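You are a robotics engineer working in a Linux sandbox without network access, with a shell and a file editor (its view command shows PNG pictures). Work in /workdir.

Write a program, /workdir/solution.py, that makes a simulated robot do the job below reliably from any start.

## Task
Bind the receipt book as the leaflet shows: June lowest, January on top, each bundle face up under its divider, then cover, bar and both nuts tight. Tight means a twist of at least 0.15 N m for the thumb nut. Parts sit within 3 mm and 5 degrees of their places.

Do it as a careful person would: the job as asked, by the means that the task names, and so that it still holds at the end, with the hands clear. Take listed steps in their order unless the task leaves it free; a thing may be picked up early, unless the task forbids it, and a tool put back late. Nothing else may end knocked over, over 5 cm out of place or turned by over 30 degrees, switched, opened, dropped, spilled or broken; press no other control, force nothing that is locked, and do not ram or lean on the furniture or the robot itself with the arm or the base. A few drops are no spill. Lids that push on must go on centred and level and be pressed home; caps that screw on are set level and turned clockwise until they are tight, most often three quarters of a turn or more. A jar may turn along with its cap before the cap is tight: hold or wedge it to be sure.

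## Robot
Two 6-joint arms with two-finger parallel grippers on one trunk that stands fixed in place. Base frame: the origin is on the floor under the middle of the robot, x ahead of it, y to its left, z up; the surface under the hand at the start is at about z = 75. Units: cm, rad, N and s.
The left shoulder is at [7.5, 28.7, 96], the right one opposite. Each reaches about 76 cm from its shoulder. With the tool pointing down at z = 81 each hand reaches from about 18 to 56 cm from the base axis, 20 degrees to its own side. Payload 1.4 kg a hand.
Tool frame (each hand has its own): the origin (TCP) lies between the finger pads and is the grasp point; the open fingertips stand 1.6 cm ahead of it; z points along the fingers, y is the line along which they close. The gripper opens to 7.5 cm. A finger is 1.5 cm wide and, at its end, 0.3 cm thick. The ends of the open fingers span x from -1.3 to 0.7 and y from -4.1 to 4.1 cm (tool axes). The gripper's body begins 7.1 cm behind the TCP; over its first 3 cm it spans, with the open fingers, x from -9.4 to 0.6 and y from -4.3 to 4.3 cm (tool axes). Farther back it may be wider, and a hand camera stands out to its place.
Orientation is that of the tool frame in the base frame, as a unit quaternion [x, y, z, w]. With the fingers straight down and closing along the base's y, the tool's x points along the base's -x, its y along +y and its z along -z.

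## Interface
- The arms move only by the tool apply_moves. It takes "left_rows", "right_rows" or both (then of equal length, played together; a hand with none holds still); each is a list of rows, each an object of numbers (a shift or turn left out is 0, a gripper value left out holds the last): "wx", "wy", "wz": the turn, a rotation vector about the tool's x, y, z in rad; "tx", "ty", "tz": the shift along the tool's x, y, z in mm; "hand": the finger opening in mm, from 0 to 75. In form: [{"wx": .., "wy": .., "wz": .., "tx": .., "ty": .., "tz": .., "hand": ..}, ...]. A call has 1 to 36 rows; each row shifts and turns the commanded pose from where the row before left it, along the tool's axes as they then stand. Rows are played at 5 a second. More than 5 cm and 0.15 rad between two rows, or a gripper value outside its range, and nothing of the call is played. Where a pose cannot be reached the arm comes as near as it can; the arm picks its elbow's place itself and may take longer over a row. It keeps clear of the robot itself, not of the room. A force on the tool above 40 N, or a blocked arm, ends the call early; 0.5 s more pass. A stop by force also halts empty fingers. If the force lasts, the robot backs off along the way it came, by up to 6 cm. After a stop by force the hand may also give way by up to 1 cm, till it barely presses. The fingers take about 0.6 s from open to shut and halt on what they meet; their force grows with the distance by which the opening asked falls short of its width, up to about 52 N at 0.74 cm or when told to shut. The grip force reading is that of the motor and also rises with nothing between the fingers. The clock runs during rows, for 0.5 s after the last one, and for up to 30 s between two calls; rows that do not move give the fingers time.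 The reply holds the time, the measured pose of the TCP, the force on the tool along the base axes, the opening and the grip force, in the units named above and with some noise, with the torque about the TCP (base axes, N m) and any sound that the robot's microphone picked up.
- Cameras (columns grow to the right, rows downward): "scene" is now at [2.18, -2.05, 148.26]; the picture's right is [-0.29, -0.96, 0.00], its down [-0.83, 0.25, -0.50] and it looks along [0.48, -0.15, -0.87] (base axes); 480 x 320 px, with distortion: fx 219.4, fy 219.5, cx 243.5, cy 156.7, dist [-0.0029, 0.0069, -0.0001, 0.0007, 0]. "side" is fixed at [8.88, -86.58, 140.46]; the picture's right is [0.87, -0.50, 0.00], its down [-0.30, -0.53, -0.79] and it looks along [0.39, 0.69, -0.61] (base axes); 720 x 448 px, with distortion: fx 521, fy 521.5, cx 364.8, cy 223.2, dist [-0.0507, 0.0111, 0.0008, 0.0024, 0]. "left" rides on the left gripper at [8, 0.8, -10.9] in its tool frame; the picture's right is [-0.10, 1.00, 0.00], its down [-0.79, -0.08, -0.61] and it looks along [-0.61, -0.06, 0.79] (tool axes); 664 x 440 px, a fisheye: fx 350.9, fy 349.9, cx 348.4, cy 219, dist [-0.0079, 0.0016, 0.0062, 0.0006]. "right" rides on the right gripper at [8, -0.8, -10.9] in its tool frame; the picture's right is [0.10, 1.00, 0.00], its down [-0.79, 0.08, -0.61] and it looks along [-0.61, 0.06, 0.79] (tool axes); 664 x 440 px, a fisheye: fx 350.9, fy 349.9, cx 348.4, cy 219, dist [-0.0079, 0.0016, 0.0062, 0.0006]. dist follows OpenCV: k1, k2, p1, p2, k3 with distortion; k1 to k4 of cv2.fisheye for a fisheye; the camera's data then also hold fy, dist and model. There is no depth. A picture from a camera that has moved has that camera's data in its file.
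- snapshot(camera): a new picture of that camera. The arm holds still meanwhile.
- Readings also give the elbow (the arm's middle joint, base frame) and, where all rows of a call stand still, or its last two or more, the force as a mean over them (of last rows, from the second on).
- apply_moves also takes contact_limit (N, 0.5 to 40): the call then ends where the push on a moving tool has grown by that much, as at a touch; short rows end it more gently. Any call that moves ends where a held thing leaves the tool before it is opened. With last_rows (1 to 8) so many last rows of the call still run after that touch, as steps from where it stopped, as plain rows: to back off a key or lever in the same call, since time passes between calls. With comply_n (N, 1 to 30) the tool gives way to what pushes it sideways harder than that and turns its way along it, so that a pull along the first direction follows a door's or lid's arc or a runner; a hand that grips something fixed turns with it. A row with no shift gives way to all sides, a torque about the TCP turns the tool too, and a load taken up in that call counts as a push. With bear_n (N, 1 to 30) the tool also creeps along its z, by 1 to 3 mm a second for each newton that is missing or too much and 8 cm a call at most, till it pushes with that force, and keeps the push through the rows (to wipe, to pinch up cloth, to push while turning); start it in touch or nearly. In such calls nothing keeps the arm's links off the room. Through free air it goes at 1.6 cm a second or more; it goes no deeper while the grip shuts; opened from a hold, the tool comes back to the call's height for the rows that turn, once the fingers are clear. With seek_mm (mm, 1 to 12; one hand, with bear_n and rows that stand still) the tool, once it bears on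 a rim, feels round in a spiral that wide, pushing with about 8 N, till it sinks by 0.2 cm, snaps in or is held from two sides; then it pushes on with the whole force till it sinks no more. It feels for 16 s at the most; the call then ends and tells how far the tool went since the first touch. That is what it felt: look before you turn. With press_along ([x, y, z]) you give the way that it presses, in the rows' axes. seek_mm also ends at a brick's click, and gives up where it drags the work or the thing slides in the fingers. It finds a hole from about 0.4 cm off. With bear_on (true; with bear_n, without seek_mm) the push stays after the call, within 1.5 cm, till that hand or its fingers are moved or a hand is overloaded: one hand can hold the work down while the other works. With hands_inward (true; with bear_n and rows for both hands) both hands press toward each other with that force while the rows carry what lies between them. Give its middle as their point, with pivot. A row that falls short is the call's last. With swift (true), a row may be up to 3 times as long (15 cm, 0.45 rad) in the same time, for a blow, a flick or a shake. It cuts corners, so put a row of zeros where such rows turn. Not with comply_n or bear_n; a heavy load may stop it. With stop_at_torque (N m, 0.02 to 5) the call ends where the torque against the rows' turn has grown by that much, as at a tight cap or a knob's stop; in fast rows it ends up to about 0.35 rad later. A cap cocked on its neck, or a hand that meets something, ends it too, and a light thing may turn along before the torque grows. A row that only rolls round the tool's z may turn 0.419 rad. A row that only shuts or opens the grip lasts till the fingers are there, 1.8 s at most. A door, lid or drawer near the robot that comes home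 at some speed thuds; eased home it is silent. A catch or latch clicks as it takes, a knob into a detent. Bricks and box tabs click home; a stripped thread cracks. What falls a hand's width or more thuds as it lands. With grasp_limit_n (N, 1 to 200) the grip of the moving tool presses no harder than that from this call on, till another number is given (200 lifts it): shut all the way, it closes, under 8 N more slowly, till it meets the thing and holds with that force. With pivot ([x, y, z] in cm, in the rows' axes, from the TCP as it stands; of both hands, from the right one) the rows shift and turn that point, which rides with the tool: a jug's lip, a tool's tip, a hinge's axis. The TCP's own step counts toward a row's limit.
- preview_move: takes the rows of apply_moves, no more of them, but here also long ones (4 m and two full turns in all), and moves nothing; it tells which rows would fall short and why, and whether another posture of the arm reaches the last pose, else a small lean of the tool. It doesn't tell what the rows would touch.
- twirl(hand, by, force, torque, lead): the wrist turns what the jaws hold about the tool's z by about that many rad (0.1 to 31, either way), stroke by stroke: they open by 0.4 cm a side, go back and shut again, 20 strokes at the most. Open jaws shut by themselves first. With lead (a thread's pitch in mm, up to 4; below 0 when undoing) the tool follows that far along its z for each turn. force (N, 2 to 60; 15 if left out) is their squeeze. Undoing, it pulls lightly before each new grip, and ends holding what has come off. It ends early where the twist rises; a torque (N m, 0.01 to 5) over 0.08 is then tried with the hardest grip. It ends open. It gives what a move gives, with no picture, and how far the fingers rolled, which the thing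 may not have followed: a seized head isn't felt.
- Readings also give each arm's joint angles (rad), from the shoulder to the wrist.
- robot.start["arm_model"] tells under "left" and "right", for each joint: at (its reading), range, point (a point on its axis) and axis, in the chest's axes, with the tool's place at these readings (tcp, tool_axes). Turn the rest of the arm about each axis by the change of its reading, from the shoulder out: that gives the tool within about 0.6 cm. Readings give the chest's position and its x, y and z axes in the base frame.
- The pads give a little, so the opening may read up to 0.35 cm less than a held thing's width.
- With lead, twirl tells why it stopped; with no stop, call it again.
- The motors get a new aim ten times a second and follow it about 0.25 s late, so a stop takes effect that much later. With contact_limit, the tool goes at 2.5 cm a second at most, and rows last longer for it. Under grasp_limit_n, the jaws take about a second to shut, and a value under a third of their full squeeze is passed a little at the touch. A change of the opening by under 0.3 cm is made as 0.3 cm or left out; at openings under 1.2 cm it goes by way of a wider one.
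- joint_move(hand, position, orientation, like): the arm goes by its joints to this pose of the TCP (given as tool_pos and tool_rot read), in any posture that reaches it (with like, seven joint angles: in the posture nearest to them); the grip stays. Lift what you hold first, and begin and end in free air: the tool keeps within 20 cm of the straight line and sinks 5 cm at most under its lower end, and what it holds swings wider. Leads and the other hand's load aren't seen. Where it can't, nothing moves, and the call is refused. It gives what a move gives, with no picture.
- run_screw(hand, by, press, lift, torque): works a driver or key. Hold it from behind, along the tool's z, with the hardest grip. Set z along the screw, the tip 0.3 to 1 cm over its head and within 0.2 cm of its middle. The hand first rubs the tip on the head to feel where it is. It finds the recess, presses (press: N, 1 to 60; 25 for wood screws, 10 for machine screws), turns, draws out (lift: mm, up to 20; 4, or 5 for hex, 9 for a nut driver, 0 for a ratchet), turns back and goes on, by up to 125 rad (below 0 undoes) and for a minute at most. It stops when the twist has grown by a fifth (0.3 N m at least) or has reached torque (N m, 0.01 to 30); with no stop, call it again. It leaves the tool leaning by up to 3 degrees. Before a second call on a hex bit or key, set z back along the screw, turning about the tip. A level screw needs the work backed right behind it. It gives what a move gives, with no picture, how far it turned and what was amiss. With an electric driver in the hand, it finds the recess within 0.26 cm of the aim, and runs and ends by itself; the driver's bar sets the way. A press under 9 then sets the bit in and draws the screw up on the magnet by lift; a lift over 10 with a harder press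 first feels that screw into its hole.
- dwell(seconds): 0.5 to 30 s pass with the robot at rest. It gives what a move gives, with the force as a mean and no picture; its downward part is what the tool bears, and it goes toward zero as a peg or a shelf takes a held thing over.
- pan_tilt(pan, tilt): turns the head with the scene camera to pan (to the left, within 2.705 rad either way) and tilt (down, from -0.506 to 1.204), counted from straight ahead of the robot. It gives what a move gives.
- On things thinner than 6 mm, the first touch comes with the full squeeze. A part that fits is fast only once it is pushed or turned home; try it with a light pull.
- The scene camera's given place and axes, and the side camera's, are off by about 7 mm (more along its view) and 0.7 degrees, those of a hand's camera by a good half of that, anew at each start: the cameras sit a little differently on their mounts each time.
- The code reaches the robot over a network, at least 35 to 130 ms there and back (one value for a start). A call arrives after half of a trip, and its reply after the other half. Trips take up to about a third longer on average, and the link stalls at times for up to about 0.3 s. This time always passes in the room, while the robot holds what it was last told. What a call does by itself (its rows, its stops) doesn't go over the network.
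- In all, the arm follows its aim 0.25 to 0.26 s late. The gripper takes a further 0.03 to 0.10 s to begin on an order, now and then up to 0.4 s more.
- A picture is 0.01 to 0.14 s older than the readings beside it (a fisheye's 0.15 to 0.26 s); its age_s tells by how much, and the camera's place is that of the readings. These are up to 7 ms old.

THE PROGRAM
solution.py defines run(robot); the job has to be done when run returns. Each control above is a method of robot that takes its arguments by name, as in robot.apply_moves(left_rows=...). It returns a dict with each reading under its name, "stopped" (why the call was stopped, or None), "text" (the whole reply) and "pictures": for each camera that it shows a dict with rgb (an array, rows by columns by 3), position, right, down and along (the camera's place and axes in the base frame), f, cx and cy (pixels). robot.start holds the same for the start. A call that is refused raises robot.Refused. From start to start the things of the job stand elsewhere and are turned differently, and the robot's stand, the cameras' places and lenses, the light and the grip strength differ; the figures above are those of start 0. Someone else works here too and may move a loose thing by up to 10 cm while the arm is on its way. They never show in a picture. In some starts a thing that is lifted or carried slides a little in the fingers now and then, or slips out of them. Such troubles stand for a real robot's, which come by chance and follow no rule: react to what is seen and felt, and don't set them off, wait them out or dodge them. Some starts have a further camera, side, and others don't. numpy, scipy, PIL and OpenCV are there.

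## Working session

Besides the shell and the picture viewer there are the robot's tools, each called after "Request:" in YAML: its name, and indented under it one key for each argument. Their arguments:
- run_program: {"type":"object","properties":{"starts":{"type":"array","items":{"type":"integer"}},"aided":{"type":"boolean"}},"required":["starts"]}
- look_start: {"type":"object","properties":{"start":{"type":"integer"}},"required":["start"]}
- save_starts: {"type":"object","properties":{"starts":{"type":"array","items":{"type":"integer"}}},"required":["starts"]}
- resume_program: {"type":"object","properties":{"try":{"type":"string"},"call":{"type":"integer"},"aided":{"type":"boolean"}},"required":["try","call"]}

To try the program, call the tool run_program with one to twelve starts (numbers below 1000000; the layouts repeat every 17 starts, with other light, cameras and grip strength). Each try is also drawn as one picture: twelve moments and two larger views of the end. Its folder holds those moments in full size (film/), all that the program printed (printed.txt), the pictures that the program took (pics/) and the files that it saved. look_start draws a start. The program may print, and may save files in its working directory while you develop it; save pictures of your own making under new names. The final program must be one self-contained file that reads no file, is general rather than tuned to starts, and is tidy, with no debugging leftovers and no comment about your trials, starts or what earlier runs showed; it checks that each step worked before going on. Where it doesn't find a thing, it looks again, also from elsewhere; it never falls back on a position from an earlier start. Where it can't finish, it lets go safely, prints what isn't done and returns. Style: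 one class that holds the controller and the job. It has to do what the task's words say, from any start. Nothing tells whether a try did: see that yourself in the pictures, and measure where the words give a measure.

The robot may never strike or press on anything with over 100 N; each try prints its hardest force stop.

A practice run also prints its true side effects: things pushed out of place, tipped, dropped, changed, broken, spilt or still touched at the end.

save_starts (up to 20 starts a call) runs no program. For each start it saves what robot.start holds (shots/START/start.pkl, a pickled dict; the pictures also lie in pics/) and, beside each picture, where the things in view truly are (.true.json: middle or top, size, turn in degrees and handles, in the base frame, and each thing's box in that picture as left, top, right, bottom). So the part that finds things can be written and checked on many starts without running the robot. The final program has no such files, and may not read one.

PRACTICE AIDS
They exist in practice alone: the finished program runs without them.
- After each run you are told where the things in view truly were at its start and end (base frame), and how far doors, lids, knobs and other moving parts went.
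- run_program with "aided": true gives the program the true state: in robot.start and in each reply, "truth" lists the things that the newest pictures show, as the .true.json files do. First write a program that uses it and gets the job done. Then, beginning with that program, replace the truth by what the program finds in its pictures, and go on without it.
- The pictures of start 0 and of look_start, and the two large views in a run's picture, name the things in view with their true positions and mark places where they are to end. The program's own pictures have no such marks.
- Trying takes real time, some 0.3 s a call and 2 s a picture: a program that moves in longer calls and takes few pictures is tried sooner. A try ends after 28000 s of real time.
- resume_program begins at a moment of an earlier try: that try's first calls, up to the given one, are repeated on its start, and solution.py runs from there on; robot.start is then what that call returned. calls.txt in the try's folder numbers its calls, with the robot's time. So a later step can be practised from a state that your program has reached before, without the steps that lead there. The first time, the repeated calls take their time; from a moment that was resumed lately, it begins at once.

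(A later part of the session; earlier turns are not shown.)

```bash
cd /workdir; ls; wc -l src/*.py
```

```text
__pycache__
bak
base.py
build.sh
kin.py
pics
runs
shots
solution.py
src
start0
tools
v
   616 src/a_core.py
   105 src/b_map.py
   218 src/c_job.py
   649 src/d_job.py
    73 src/dev.py
    35 src/hooks.py
    14 src/m_body.py
    43 src/m_drop.py
    40 src/m_exp.py
     5 src/m_exp2.py
    33 src/m_fall.py
    26 src/m_flat.py
    25 src/m_id.py
    32 src/m_nut.py
     2 src/m_stack.py
    14 src/m_strip.py
     2 src/m_survey.py
  1932 total
```

```bash
cd /workdir; cat src/a_core.py
```

```text
"""Binds the receipt book: twelve sheets, cover and bar go onto the posts, then both nuts.

Poses are 4 x 4 matrices, lengths are in cm. A part's frame lies in the middle of its top face,
x along it, y toward its holes; a nut's lies in the middle of its head, z away from its collar.
The book's frame lies on the back board, under the stack's middle.
"""
from contextlib import suppress
from functools import lru_cache
from itertools import combinations, product, takewhile
from types import SimpleNamespace as Record

import cv2
import numpy as np
from numpy.linalg import inv, norm
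from scipy.optimize import linear_sum_assignment
from scipy.spatial import ConvexHull
from scipy.spatial.transform import Rotation

MONTHS = ["June", "May", "April", "March", "February", "January"]
FACES = [f"{month} {kind}" for month in MONTHS for kind in ("bundle", "divider")] + ["cover"]
NUTS = ["far nut", "near nut"]
ORDER = FACES + ["bar"] + NUTS
COLOURS = {
    "June bundle": (181, 176, 214), "June divider": (128, 85, 157),
    "May bundle": (179, 205, 230), "May divider": (75, 116, 193),
    "April bundle": (162, 188, 159), "April divider": (90, 168, 95),
    "March bundle": (231, 221, 163), "March divider": (246, 217, 69),
    "February bundle": (213, 182, 141), "February divider": (240, 144, 72),
    "January bundle": (214, 188, 188), "January divider": (238, 123, 156),
    "cover": (126, 62, 66), "board": (126, 62, 66), "bar": (200, 195, 187),
}
# The months' block letters: width against height, and strokes through points of a 5 by 9 grid.
LETTERS = {
    "A": (0.57, "08 20 48,16 36"), "B": (0.55, "04 34 42 41 30 00 08 38 47 45 34"),
    "E": (0.47, "40 00 08 48,04 44"), "F": (0.46, "40 00 08,04 44"), "J": (0.53, "40 47 38 18 07 05"),
    "M": (0.86, "08 00 10 28 30 40 48"), "N": (0.57, "08 00 48 40"), "P": (0.54, "08 00 30 41 43 34 04"),
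    "R": (0.55, "08 00 30 41 43 34 04,34 45 48"), "U": (0.55, "00 07 18 38 47 40"), "Y": (0.52, "00 25 40,25 28"),
}
LABELS = {"board": (-5.0, 5.0, -2.7, 0.3), "cover": (-3.5, 3.5, -2.85, 0.65)}
SIZE = {"sheet": (13.2, 5.8, 0.5), "bundle": (13.2, 5.8, 0.9), "divider": (13.2, 5.8, 0.2),
        "cover": (13.6, 6.0, 0.4), "bar": (12.0, 1.8, 0.4), "board": (15.0, 6.6, 0.7),
        "nut": (2.48, 2.48, 1.0), "brass": (2.48, 2.48, 1.0), "barred": (13.6, 6.0, 0.4)}
DESK, BOOK, TRAY, RISER = 75.0, 75.75, 75.8, 76.7
POSTS = np.array([[-4.0, 1.8], [4.0, 1.8]])
POST_HEIGHT, POST_RADIUS, HOLE_RADIUS = 8.6, 0.24, 0.35
FINGERTIP = 1.5
# The tool's height on its way over the trays, and over the posts.
LOW, CRUISE = 81.8, 87.3
GRIP_FORCE = {"bundle": 14, "divider": 10, "cover": 14, "bar": 20, "nut": 15}
LEANS = np.radians([12, 8, 16, 4, 20, 0, -5, 24, -10, 28, 32])
# Where round the measured place of the posts a part is tried, one after the other.
PECKS = [(0, 0), (-0.16, 0), (0.18, 0), (-0.3, 0), (-0.05, 0.16), (-0.05, -0.16), (0, 0), (-0.16, 0), (0.32, 0),
         (-0.22, 0.2), (0.18, -0.2), (0.18, 0.2), (-0.22, -0.2), (0, 0.32), (0, -0.32)]
# How far a fitted pose may stray from the expected one (shifts, then turns).
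ROUGH = (0.7, 0.7, 0.4, 0.02, 0.02, 0.05)
HELD = (0.6, 0.25, 0.35, 0.05, 0.1, 0.04)
HELD_NUT = (0.12, 0.12, 0.25, 0.005, 0.005, 0.001)
AT_HEIGHT = (0.5, 0.5, 0.01, 0.005, 0.005, 0.001)
LOOSE = (0.7, 0.7, 0.6, 0.15, 0.12, 0.08)
JOINTS = [0, 1, 3, 4, 5, 6]
UP = np.array([0.0, 0.0, 1.0])

# An arm's errors: joint offsets, sag of shoulder and elbow, its own mount, its camera's mount.
ERROR_MEAN = np.r_[np.zeros(6), 0.005, 0.005, np.zeros(12)]
ERROR_SPREAD = np.r_[[0.02] * 3, [0.06] * 3, 0.005, 0.005, [1.0] * 3, [0.015] * 3, [0.35] * 3, [0.006] * 3]
# How far each link trails its command, and the part of that which the readings miss (rad).
LAG = np.array([4.0, 2.5, 2.0, 2.0, 3.5, 4.0]) * 1e-3
PLAY = np.array([2.0, 0.0, 0.0, 0.0, 0.8, 0.8]) * 1e-3
# The joints' stiffness (N cm a rad).
STIFFNESS = np.array([9000, 10000, 7000, 1100, 1100, 900])
# The plate that carries the arms.
PLATE = np.array([(x, y, z) for x in (5.0, 15.5) for y in (-45.0, 45.0) for z in (80.0, 85.0)])


# ---------------------------------------------------------------- poses and kinematics

def pose_of(vector):
    """The pose with this shift and rotation vector; also for many at once."""
    vector = np.asarray(vector, float)
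    pose = np.zeros(vector.shape[:-1] + (4, 4))
    turn = Rotation.from_rotvec(vector[..., 3:].reshape(-1, 3)).as_matrix()
    pose[..., :3, :3] = turn.reshape(vector.shape[:-1] + (3, 3))
    pose[..., :3, 3], pose[..., 3, 3] = vector[..., :3], 1
    return pose


def vector_of(pose):
    turn = Rotation.from_matrix(pose[..., :3, :3].reshape(-1, 3, 3)).as_rotvec()
    return np.concatenate([pose[..., :3, 3], turn.reshape(pose.shape[:-2] + (3,))], -1)


def at(x=0.0, y=0.0, z=0.0, yaw=0.0):
    c, s = np.cos(yaw), np.sin(yaw)
    return np.array([[c, -s, 0, x], [s, c, 0, y], [0, 0, 1, z], [0, 0, 0, 1.0]])


def pitched(angle):
    return pose_of([0, 0, 0, 0, angle, 0])


def rolled(angle):
    return pose_of([0, 0, 0, angle, 0, 0])


def tool_at(x=0.0, y=0.0, z=0.0, yaw=0.0, lean=0.0, roll=0.0):
    """A tool pose with the fingers down, their tips leaning forward by lean."""
    tilt = np.eye(4)
    tilt[:3, :3] = Rotation.from_euler("YX", [np.pi - lean, roll]).as_matrix()
    return at(x, y, z, yaw) @ tilt


def carry(pose, points):
    return np.asarray(points) @ pose[:3, :3].T + pose[:3, 3]


def yaw_of(pose):
    return np.arctan2(-pose[0, 1], pose[1, 1])


def tilt_of(pose):
    return np.arccos(np.clip(pose[2, 2], -1, 1))


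def lean_of(grip):
    return np.arctan2(-grip[2, 0], -grip[2, 2])


def apart(a, b):
    return norm(a[:2, 3] - b[:2, 3])


def level(pose, z=None):
    return at(pose[0, 3], pose[1, 3], pose[2, 3] if z is None else z, yaw_of(pose))


def between(a, b, share):
    pose = a @ pose_of(np.r_[0, 0, 0, share * vector_of(inv(a) @ b)[3:]])
    pose[:3, 3] = a[:3, 3] + share * (b[:3, 3] - a[:3, 3])
    return pose


def frame(axes, position):
    pose = np.eye(4)
    pose[:3, :3], pose[:3, 3] = Rotation.from_matrix(np.transpose(axes)).as_matrix(), position
    return pose


def make_arm(start, side):
    model, chest = start["arm_model"][side], frame(start["chest axes"], start["chest position"])
    points = carry(chest, np.array(model["point"])[JOINTS])
    axes = np.array(model["axis"])[JOINTS] @ chest[:3, :3].T
    screws = np.zeros((6, 4, 4))
    for screw, point, axis in zip(screws, points, axes / norm(axes, axis=1)[:, None]):
        screw[:3, :3], screw[:3, 3] = np.cross(np.eye(3), axis), np.cross(point, axis)
    home, picture = chest @ frame(model["tool_axes"], model["tcp"]), start["pictures"][side]
    camera = frame([picture["right"], picture["down"], picture["along"]], picture["position"])
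    angles = np.array(model["at"])[JOINTS]
    return Record(side=side, sign=1 if side == "left" else -1, screws=screws, home=home, zero=angles,
                  limits=np.array(model["range"])[JOINTS], base=at(*points[0]), mount=inv(home) @ camera,
                  errors=ERROR_MEAN.copy(), angles=angles, aim=angles, command=home,
                  lag=np.zeros(6), trim=np.array([-0.04, 0.0]), gap=7.5, holds=None, grip=None)


def read_pose(arm, angles):
    """The tool's pose as the robot reckons it from its joints."""
    turn = (angles - arm.zero)[..., None, None]
    steps = np.eye(4) + np.sin(turn) * arm.screws + (1 - np.cos(turn)) * (arm.screws @ arm.screws)
    pose = arm.home
    for joint in range(5, -1, -1):
        pose = steps[..., joint, :, :] @ pose
    return pose


def true_pose(arm, angles, errors=None):
    """The tool's pose with the arm's errors taken into account."""
    errors = arm.errors if errors is None else errors
    forearm = angles[..., 1] + angles[..., 2]
    elbow_load = 5.1 * np.sin(forearm - 0.24) + 1.6 * np.sin(forearm + angles[..., 3])
    actual = angles + errors[..., :6]
    actual[..., 1] += errors[..., 6] * (elbow_load + 8.5 * np.sin(angles[..., 1]))
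    actual[..., 2] += errors[..., 7] * elbow_load
    return arm.base @ pose_of(errors[..., 8:14]) @ inv(arm.base) @ read_pose(arm, actual)


def lead_for(arm, angles, force):
    """How far the joints' commands must lie beyond these angles for the tool to push with this force."""
    places = read_pose(arm, angles + 1e-4 * np.eye(7, 6, -1))[:, :3, 3]
    return (places[1:] - places[0]) / 1e-4 @ force / STIFFNESS


def camera_mount(arm, errors=None):
    return arm.mount @ pose_of((arm.errors if errors is None else errors)[..., 14:])


def bearing(arm, pose):
    return np.arctan2(*(pose - arm.base)[1::-1, 3])


def solve_angles(arm, goal, angles=None, forward=true_pose, margin=0.05):
    """Joint angles within the limits that come nearest to the goal, and by how much they miss."""
    if angles is None:
        angles = np.array([bearing(arm, goal), 0.6, 1.6, 0.8, 1.57, -yaw_of(at(yaw=-bearing(arm, goal)) @ goal)])
    low, high = arm.limits[:, 0] + margin * np.array([1, 1, 10, 1, 1, 1]), arm.limits[:, 1] - margin
    scale = np.array([1, 1, 1, 20, 20, 20])
    for _ in range(25):
        misses = vector_of(inv(goal) @ forward(arm, angles + 1e-4 * np.eye(7, 6, -1))) * scale
        slope = (misses[1:] - misses[0]) / 1e-4
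        step = -np.linalg.solve(slope @ slope.T + 0.1 * np.eye(6), slope @ misses[0])
        angles = np.clip(angles + step * 0.3 / max(0.3, abs(step).max()), low, high)
        if norm(misses[0]) < 0.02:
            break
    return angles, norm(misses[0])


def reaches(arm, *goals):
    """Whether the arm gets to all these poses with hand and camera clear of the robot's plate and its own foot."""
    for goal in goals:
        angles, miss = solve_angles(arm, goal, margin=0.06)
        for tool, room in ((read_pose(arm, angles), 0.0), (goal, 0.7)):
            camera, wrist = tool @ arm.mount, tool @ at(-4.4)
            over_plate = camera[0, 3] + room < 19.3 and camera[2, 3] + room < 86.9 or wrist[0, 3] + room < 24.2
            if miss > 0.02 or over_plate or apart(camera, arm.base) + room < 10:
                return False
    return True


def within_reach(arm, goal):
    """The goal, drawn toward the middle of the arm's workspace as far as that is needed."""
    middle = tool_at(34, 24 * arm.sign, goal[2, 3], lean=0.4)
    poses = (between(goal, middle, share) for share in np.linspace(0, 1, 21))
    return next((pose for pose in poses if reaches(arm, pose)), middle)


def turning_range(arm, nut, grip):
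    """The widest stretch of turns about a nut's axis over which the arm keeps this grip with reach to spare."""
    stretches = [[]]
    for turn in 0.15 * np.arange(-10, 11):
        if reaches(arm, nut @ at(1.0, yaw=turn) @ grip):
            stretches[-1].append(turn)
        else:
            stretches.append([])
    widest = max(stretches, key=len) or [0.0]
    return widest[0], widest[-1]


def rows_between(a, b, limits=(4.8, 0.145)):
    whole = vector_of(inv(a) @ b)
    count = int(max(norm(whole[:3]) / limits[0], norm(whole[3:]) / limits[1])) + 1
    poses = [between(a, b, k / count) for k in range(count + 1)]
    steps = [vector_of(inv(p) @ q) * [10, 10, 10, 1, 1, 1] for p, q in zip(poses, poses[1:])]
    return [dict(zip(("tx", "ty", "tz", "wx", "wy", "wz"), step.tolist())) for step in steps]


# ---------------------------------------------------------------- what things look like

def line(a, b, spacing=0.4):
    """Points along an edge, each followed by the edge's direction."""
    a, b = np.array(a, float), np.array(b, float)
    count = max(2, int(norm(b - a) / spacing))
    shares = (np.arange(count)[:, None] + 0.5) / count
    return np.c_[a + shares * (b - a), np.tile((b - a) / norm(b - a), (count, 1))]


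def arc(x, y, z, radius, start=0.0, sweep=2 * np.pi, count=12):
    turn = start + sweep * (np.arange(count) + 0.5) / count
    c, s = np.cos(turn), np.sin(turn)
    return np.c_[x + radius * c, y + radius * s, z + 0 * c, np.sign(sweep) * np.c_[-s, c, 0 * c]]


def rectangle(x0, x1, y0, y1, z=0.0):
    ends = [(x0, y0, z), (x1, y0, z), (x1, y1, z), (x0, y1, z)]
    return [line(ends[i - 1], ends[i]) for i in range(4)]


def corners(kind):
    length, width, height = SIZE[kind]
    middle = -0.6 if kind == "board" else 0.0
    return np.array([(middle + x * length / 2, y * width / 2, z)
                     for z in (0, -height) for x, y in ((-1, -1), (1, -1), (1, 1), (-1, 1))])


def nut_edges(eye):
    radius, front, rise = SIZE["nut"][0] / 2, np.arctan2(eye[1], eye[0]), eye[2] / norm(eye)
    way, flank = np.copysign(1, rise), radius * np.array([-np.sin(front), np.cos(front), 0])
    groups = [arc(0, 0, -0.62 * way, radius - 0.02, front - 1.2 * way, 2.4 * way, 10),
              np.vstack([line(k * (flank - 0.6 * UP), k * (flank + 0.6 * UP), 0.25) for k in (1, -1)])]
    if abs(rise) > 0.25:
        groups += [arc(0, 0, 0.6 * way, radius, front + (k + 0.5) * np.pi / 2, way * np.pi / 2, 8) for k in range(4)]
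        groups += [arc(0, 0, 0.6 if rise > 0 else -1, 0.295, 0, -2 * way * np.pi)]
    else:
        groups += [arc(0, 0, 0.6 * way, radius, front + 1.2 * way, -2.4 * way, 10)]
    if rise < 0.25:
        groups += [arc(0, 0, -1, 0.7, 0, -2 * np.pi)]
    return [("side", group) for group in groups]


def edges(kind, eye):
    """The edges of a thing that show from the eye, in named groups, in the thing's frame."""
    if kind == "fingers":
        inner = [(0.59, 0, 1.5), (-0.46, 0, 1.5), (-1.7, 0, 0.16), (-2.63, 0, -1.3), (-4.07, 0, -3.6)]
        outer = [(0.59, 0, 1.5), (0.59, 0.26, 1.5), (0.7, 0.67, -1.33), (0.76, 1.56, -3.6)]
        paths = [(np.array(path) + [0, 3.75, 0]) * [1, side, 1] for path in (inner, outer) for side in (1, -1)]
        return [("side", np.vstack([line(a, b, 0.2) for a, b in zip(path, path[1:])])) for path in paths]
    if kind == "nut":
        return nut_edges(eye)
    if kind == "posts":
        groups = []
        for x, y in POSTS:
            tip = np.array([x, y, POST_HEIGHT - POST_RADIUS])
            sight = (eye - tip) / norm(eye - tip)
            right = np.cross(UP, sight) / norm(sight[:2])
            plane = np.array([right, np.cross(sight, right), sight])
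            cap = arc(0, 0, 0, POST_RADIUS, 0, np.pi, 8)
            a, b = tip + POST_RADIUS * right, tip - POST_RADIUS * right
            groups.append(("tip", np.vstack([np.c_[tip + cap[:, :3] @ plane, cap[:, 3:] @ plane],
                                             line(a - 1.2 * UP, a, 0.2), line(b, b - 1.2 * UP, 0.2)])))
            groups.append(("shank", np.vstack([line(a - 8 * UP, a - 1.4 * UP), line(b - 1.4 * UP, b - 8 * UP)])))
        return groups
    if kind == "barred":
        cover, bar = edges("cover", UP), rectangle(-5.5, 3.5, 0.9, 2.7, SIZE["bar"][2])
        return cover[:3] + cover[-1:] + [("side", np.vstack(bar[1::2]))]
    box = corners(kind)
    (x0, y0, bottom), (x1, y1, _) = box.min(0), box.max(0)
    groups = [("side", side) for side in rectangle(x0, x1, y0, y1)]
    if kind != "sheet":
        groups += [("foot", foot[::2]) for foot in rectangle(x0, x1, y0, y1, bottom)
< truncated lines 327-343 >
...loat32)
    total = sum(width for width, _ in letters)
    left = 1.2 - total / 2
    for width, strokes in letters:
        for stroke in strokes.split(","):
            path = np.array([[int(digit) for digit in point] for point in stroke.split()])
            path = path * [(width - 0.26) / 4, 0.105] + [left + 0.13, 0.28]
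            cv2.polylines(ink, [np.int32(100 * path)], False, 1.0, 19)
        left += width
    middle, height = (5.25, 1.56) if kind == "bundle" else (0.0, min(1.9, 3.5 / total))
    down, right = np.mgrid[3:140:7, 1:240:7].reshape(2, -1)
    spots = np.c_[middle + height * (70 - down) / 100, -0.8 + height * (120 - right) / 100, 0 * down]
    white = kind == "divider" and month not in ("February", "March")
    return spots, cv2.GaussianBlur(ink, (0, 0), 5)[down, right] * (1 if white else -1)


def gripper_hulls(gap):
    """The fingers and the gripper's body as convex bodies in the tool's frame."""
    finger = np.array([(0.6, 0, 1.5), (-0.5, 0, 1.5), (0.6, 0.3, 1.5), (-1.7, 0, 0.2),
                       (-2.7, 0, -1.3), (0.7, 0, -1.3), (0.7, 0.7, -1.3)])
    root = np.r_[finger[4:], [(-6.5, 0, -7), (0.7, 0, -7), (0.7, 2.6, -5.1), (0.7, 2.6, -7)]]
    body = np.array([(x, y, z) for x, z in ((0.7, -6.2), (-7.6, -6.2), (-9.4, -7.1), (-9.4, -16), (0.7, -16))
                     for y in (-5.0, 5.0)])
    return [(hull + [0, gap / 2, 0]) * [1, side, 1] for hull in (finger, root) for side in (1, -1)] + [body]


@lru_cache(None)
def hand_points(gap):
    """Points of the hand and its camera in the tool's frame, closely set on their undersides."""
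    hulls = gripper_hulls(gap) + [np.array(list(product((5, 11), (-3, 3), (-8.5, -13))))]
    undersides = [*product(range(-7, 1), range(-5, 6), [-6.2]), *product(range(5, 12), range(-3, 4), [-8.5])]
    return np.unique([(a + b) / 2 for hull in hulls for a, b in product(hull, hull)] + undersides, axis=0)


# ---------------------------------------------------------------- pictures

def make_view(picture):
    rgb = np.ascontiguousarray(picture["rgb"])
    return Record(rgb=rgb, clear=np.ones(rgb.shape[:2], np.uint8), fisheye=picture.get("model") == "fisheye",
                  focal=np.array([picture["f"], picture.get("fy", picture["f"])]),
                  centre=np.array([picture["cx"], picture["cy"]]), dist=picture.get("dist", np.zeros(5)),
                  pose=frame([picture["right"], picture["down"], picture["along"]], picture["position"]))


def project(view, points):
    """The pixels of points given in the camera's frame."""
    flat, depth, k = points[..., :2], points[..., 2], view.dist
    radius = norm(flat, axis=-1) + 1e-9
    if view.fisheye:
        angle = np.arctan2(radius, depth)
        bent = angle * np.polyval([k[3], k[2], k[1], k[0], 1], angle ** 2)
    else:
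        slope = radius / np.maximum(depth, radius / 3)
        bent = slope * np.polyval([k[1], k[0], 1], slope ** 2)
    return flat * (bent / radius)[..., None] * view.focal + view.centre


def sample(image, pixels, method=cv2.INTER_LINEAR):
    grid = np.asarray(pixels, np.float32)
    values = cv2.remap(image, grid.reshape(len(grid), -1, 2), None, method)
    return values.reshape(grid.shape[:-1] + image.shape[2:])


def without(view, hulls):
    """The view with all that lies behind these convex bodies (in the base frame) masked out."""
    rows, columns = view.clear.shape
    flat = (np.dstack(np.meshgrid(np.arange(0.5, columns, 2), np.arange(0.5, rows, 2))) - view.centre) / view.focal
    radius = norm(flat, axis=2) + 1e-9
    rays = np.dstack([flat, radius / np.tan(radius) if view.fisheye else np.ones_like(radius)])
    hidden = np.zeros(radius.shape, bool)
    for hull in hulls:
        walls = ConvexHull(np.r_[[[0, 0, 0]], carry(inv(view.pose), hull)]).equations
        walls = walls[abs(walls[:, 3]) < 1e-6, :3]
        if len(walls):
            hidden |= (rays @ walls.T < 0).all(2)
    hidden = cv2.resize(hidden.astype(np.uint8), view.clear.shape[::-1], interpolation=cv2.INTER_NEAREST)
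    clear = view.clear * (1 - cv2.dilate(hidden, np.ones((7, 7))))
    cv2.rectangle(clear, (0, 0), clear.shape[::-1], 0, 8)
    return Record(**{**vars(view), "clear": clear})


def values_at(view, pose, spots):
    pixels = project(view, carry(inv(view.pose) @ pose, spots))
    return sample(view.rgb, pixels).astype(float), sample(view.clear, pixels) > 0


def likeness(view, pose, name):
    """How well a face shows this part's print (up to 1; 0 if hidden), less a little for a wrong colour."""
    spots, bright = print_on(name)
    values, seen = values_at(view, pose, spots)
    grey, bright = values[seen].mean(1), bright[seen]
    printed = np.cov(grey, bright)[0, 1] / (bright.std() * np.hypot(grey.std(), 2) + 1e-6) if seen.mean() > 0.6 else 0.0
    margin = ((-6, -5, 5, 6), (-2, -1, 0)) if name == "cover" else ((-6, -5, *range(-3, 4), 5, 6), (1.4, 1.9, 2.4))
    values, seen = values_at(view, pose, list(product(*margin, [0])))
    if not seen.any():
        return printed
    colour, known = chroma(np.median(values[seen], 0)), chroma(COLOURS[name])
    paleness = np.clip(colour @ known / (known @ known), 0.4, 1.5)
    return printed - 2.0 * norm(colour - paleness * known)


def shows_a_hole(view, bar):
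    """Whether a hole stands out from the face of what may be the bar; a riser's edge has none."""
    for x, _ in POSTS:
        (hole, seen), (rim, _) = (values_at(view, bar, arc(x, 0, 0, radius)[:, :3]) for radius in (0.17, 0.62))
        if seen.all() and norm(hole.mean(0) - rim.mean(0)) > 4.5 * (norm(rim.std(0)) + 4):
            return True
    return False


def chroma(rgb):
    logs = np.log(np.asarray(rgb) + 10.0)
    return logs - logs.mean(-1, keepdims=True)


def outline_scores(flat, clear, kind, turns, fine):
    """How well the thing's outline fits at each cell of a plan view, for each of the turns."""
    slope = (cv2.Sobel(flat, -1, 1, 0) + 1j * cv2.Sobel(flat, -1, 0, 1)) / 8
    energy = (abs(slope) ** 2).sum(2)
    field = (slope ** 2).sum(2) * clear / (energy + 20 + 0.3 * cv2.GaussianBlur(energy, (0, 0), 2))
    rim = int((SIZE[kind][0] / 2 + 1.8) * fine)
    for turn in turns:
        kernel = np.zeros((2 * rim + 1, 2 * rim + 1), complex)
        for name, group in edges(kind, UP):
            if name != "foot":
                cells = np.round(carry(at(yaw=turn), group[:, :3]) * fine).astype(int) + rim
                normal = (group[:, 4] - 1j * group[:, 3]) * np.exp(1j * turn)
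                np.add.at(kernel, (cells[:, 1], cells[:, 0]), normal ** 2 / len(group) ** 0.7)
        kernel /= abs(kernel).sum()
        score = cv2.filter2D(field.real.copy(), -1, kernel.real) + cv2.filter2D(field.imag.copy(), -1, kernel.imag)
        yield turn, score / np.maximum(cv2.filter2D(clear, -1, abs(kernel)), 0.7)


def brass_scores(flat, clear, fine):
    """How much more brassy than its surroundings a spot of a nut's size is at each cell of a plan view."""
    tint = chroma(flat) @ [0, 1, -1]
    spot, round_it = (cv2.GaussianBlur(tint * clear, (0, 0), size * fine)
                      / np.maximum(cv2.GaussianBlur(clear, (0, 0), size * fine), least)
                      for size, least in ((0.8, 0.95), (1.8, 0.2)))
    yield 0.0, 4 * (spot - round_it)


def detect(view, kind, around, span, turns, count):
    """The likeliest poses of the thing in the plane of around, within span of it."""
    fine, face = 6.0 if SIZE[kind][1] < 3 else 4.0, 0.6 if kind == "nut" else 0.0
    cells = int((span + SIZE[kind][0] / 2 + 1.8) * fine)
    steps = np.arange(-cells, cells + 1) / fine
    pixels = project(view, carry(inv(view.pose) @ around, np.dstack(np.meshgrid(steps, steps, [face]))))
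    flat = cv2.GaussianBlur(sample(cv2.GaussianBlur(view.rgb, (0, 0), 1.0), pixels).astype(np.float32), (0, 0), 0.6)
    clear = cv2.erode(sample(view.clear, pixels), np.ones((3, 3))).astype(np.float32)
    scores = brass_scores(flat, clear, fine) if kind == "brass" else outline_scores(flat, clear, kind, turns, fine)
    best, best_turn = np.zeros(clear.shape), np.zeros(clear.shape)
    for turn, score in scores:
        best_turn[score > best], best = turn, np.maximum(best, score)
    peaks = (best == cv2.dilate(best, np.ones((7, 7)))) & (best > 0.2)
    peaks &= np.maximum.outer(abs(steps), abs(steps)) <= span
    found = sorted(np.argwhere(peaks), key=lambda cell: -best[tuple(cell)])[:count]
    return [Record(pose=around @ at(steps[column], steps[row], 0, best_turn[row, column]), score=best[row, column])
            for row, column in found]


def fit(view, shape, pose, spread, radii=(6, 3, 2), prior=None):
    """Draws a pose onto the edges in the picture, held to the prior by spread (in its own axes).

    The result tells which share of each group of edges was seen and matched, and holds the
    picture's evidence alone as a linear term for the calibration.
    """
    image = cv2.GaussianBlur(view.rgb.astype(np.float32), (0, 0), 0.7)
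    prior = inv(view.pose) @ (pose if prior is None else prior)
    relative, bloom = inv(view.pose) @ pose, 0.0
    groups = edges(shape, inv(relative)[:3, 3]) if isinstance(shape, str) else shape
    model = np.vstack([group for _, group in groups])
    member = np.concatenate([[k] * len(group) for k, (_, group) in enumerate(groups)])
    points, stiffness = model[:, :3], 1 / np.r_[spread, 0.3]
    nudges = pose_of(1e-4 * np.eye(7, 6, -1))
    for radius in radii:
        pixels = project(view, carry(relative, points))
        along = project(view, carry(relative, points + 0.01 * model[:, 3:])) - pixels
        along /= norm(along, axis=1)[:, None] + 1e-12
        normal, offsets = along[:, ::-1] * [-1, 1], np.arange(-radius - 1, radius + 1.1, 0.5)
        rays = pixels[:, None] + offsets[:, None] * normal[:, None]
        seen = sample(view.clear, pixels) > 0
        profile = sum(sample(image, rays + k * along[:, None], cv2.INTER_CUBIC) for k in (-1, 0, 1)) / 3
        contrast = norm(profile[:, 2:] - profile[:, :-2], axis=2)
        before, here, after = contrast[:, :-2], contrast[:, 1:-1], contrast[:, 2:]
        peak = (here >= before) & (here > after) & (here > 4) & (sample(view.clear, rays[:, 2:-2]) > 0)
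        places = offsets[2:-2] + 0.25 * (before - after) / np.minimum(before - 2 * here + after, -1e-6) * peak
        merit = peak * seen[:, None] * here / (here + 8) * np.sqrt(here / (here.max(1, keepdims=True) + 1e-6))
        for width in radius * np.array([0.8, 0.5, 0.35, 0.3]):
            moved = relative @ nudges
            shifts = ((project(view, points @ moved[:, :3, :3].swapaxes(1, 2) + moved[:, None, :3, 3]) - pixels)
                      * normal).sum(2)
            gaps = shifts[0, :, None] + bloom - places
            weights = merit / (1 + (gaps / width) ** 2) ** 2
            chosen = np.arange(len(points)), weights.argmax(1)
            rows = np.c_[(shifts[1:] - shifts[0]).T / 1e-4, np.ones(len(points)), gaps[chosen]]
            rows *= (np.sqrt(weights[chosen]) / max(0.8, width))[:, None]
            drift = np.r_[vector_of(inv(prior) @ relative), bloom]
            system = np.r_[rows, np.c_[np.diag(stiffness), stiffness * drift]]
            step = -np.linalg.lstsq(system[:, :7], system[:, 7], rcond=None)[0]
            relative, bloom = relative @ pose_of(step[:6]), bloom + step[6]
    sideways = norm(sample(image, rays[:, 2:-2][chosen] + along) - sample(image, rays[:, 2:-2][chosen] - along), axis=1)
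    matched = seen & (merit[chosen] > 0.2) & (abs(gaps[chosen]) < 0.9) & (sideways < 1.2 * here[chosen])
    counted = np.array([(seen[member == k].mean(), matched[member == k].mean())
                        for k, (name, _) in enumerate(groups) if name not in ("foot", "shank")])
    system[:, 7] += system[:, :7] @ step
    evidence = np.linalg.qr(np.r_[system[:-7], system[-1:]][:, [6, 0, 1, 2, 3, 4, 5, 7]], mode="r")[1:7, 1:]
    return Record(pose=view.pose @ relative, relative=relative, evidence=evidence, matched=matched,
                  seen=counted[:, 0].mean(), quality=counted[:, 1].sum() / max(counted[:, 0].sum(), 1.0),
                  worst=min([hit / shown for shown, hit in counted if shown > 0.4], default=0.0),
                  pixels=pixels, vis=seen,  #D
                  strain=norm(stiffness[:6] * drift[:6]))


def grip_for(kind, lean, shift=0.0, yaw=0.0):
    """The tool's pose, in the thing's frame, that takes it by its edges."""
    depth = {"bundle": 0.8, "nut": 0.5}.get(kind, SIZE[kind][2] + 0.4)
    return at(yaw=yaw) @ tool_at(shift, 0, -depth, lean=lean) @ at(z=-FINGERTIP)


def middle_height(nut):
    """How far the middle of a nut in this pose lies above what it rests on."""
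    up, out = np.cos(tilt_of(nut)), np.sin(tilt_of(nut))
    return max(0.6 * abs(up) + 1.24 * out, up + 0.7 * out)


def pinches(nut):
    """Grips across the head of a fallen nut that keep the hand off what it lies on and off the risers."""
    tips = list(product((-0.5, 0.6), (-2.4, 2.4), [0]))
    hand = np.vstack(gripper_hulls(opening_for("nut"))[2:])
    for yaw, lean in product(np.radians(range(0, 360, 10)), np.radians(range(-175, 181, 5))):
        middle = tool_at(yaw=yaw, lean=lean)
        steep = -(nut @ middle)[2, 2]
        room = carry(nut @ middle, tips)[:, 2].min() - nut[2, 3] + middle_height(nut)
        if steep > 0.74 and room > 0:
            grip = middle @ at(z=min(0.4, (room + 0.1) / steep) - FINGERTIP)
            if carry(nut @ grip, hand)[:, 2].min() > RISER + 0.3:
                yield grip


def opening_for(kind):
    return min(7.5, SIZE[kind][1] + 1.8)


def facing(arm, kind, pose):
    """The pose; that of an upright nut, which may be held from any side, is turned to suit the arm."""
    return at(*pose[:3, 3], bearing(arm, pose)) if kind == "nut" and tilt_of(pose) < 0.1 else pose


def on_posts(thing, underside):
    """A thing's pose in the book's frame with its holes round the posts."""
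    x, y = {"bar": POSTS.mean(0), "near nut": POSTS[0], "far nut": POSTS[1]}.get(thing.name, (0, 0))
    return at(x, y, underside + SIZE[thing.kind][2])


def clear_of_posts(tool):
    """Whether the gripper's body stays off the posts' tips; the tool is given in the book's frame."""
    x, y, z = carry(inv(tool), np.c_[POSTS, [POST_HEIGHT] * 2]).T
    return ((x > 1.4) | (x < -10.4) | (abs(y) > 6.0) | (z > -5.9)).all()


def clear_of_book(tool, room=0.7, gap=7.5):
    """Whether the open hand and its camera stay off the book; the tool is given in the book's frame."""
    points = carry(tool, hand_points(gap))
    return (abs(points - [-0.6, 0, 0]) > np.add([7.5, 3.3, POST_HEIGHT + 0.5], room)).any(1).all()


def in_the_way(spot, kind, thing):
    """Whether the thing lies where a part of this kind would come to lie on the spot."""
    if thing.pose is None:
        return False
    outline = carry(inv(spot) @ thing.pose, corners(thing.kind))[:, :2]
    room = np.array(SIZE[kind][:2]) / 2 + 1.2
    return ((outline.min(0) < room) & (outline.max(0) > -room)).all()
```

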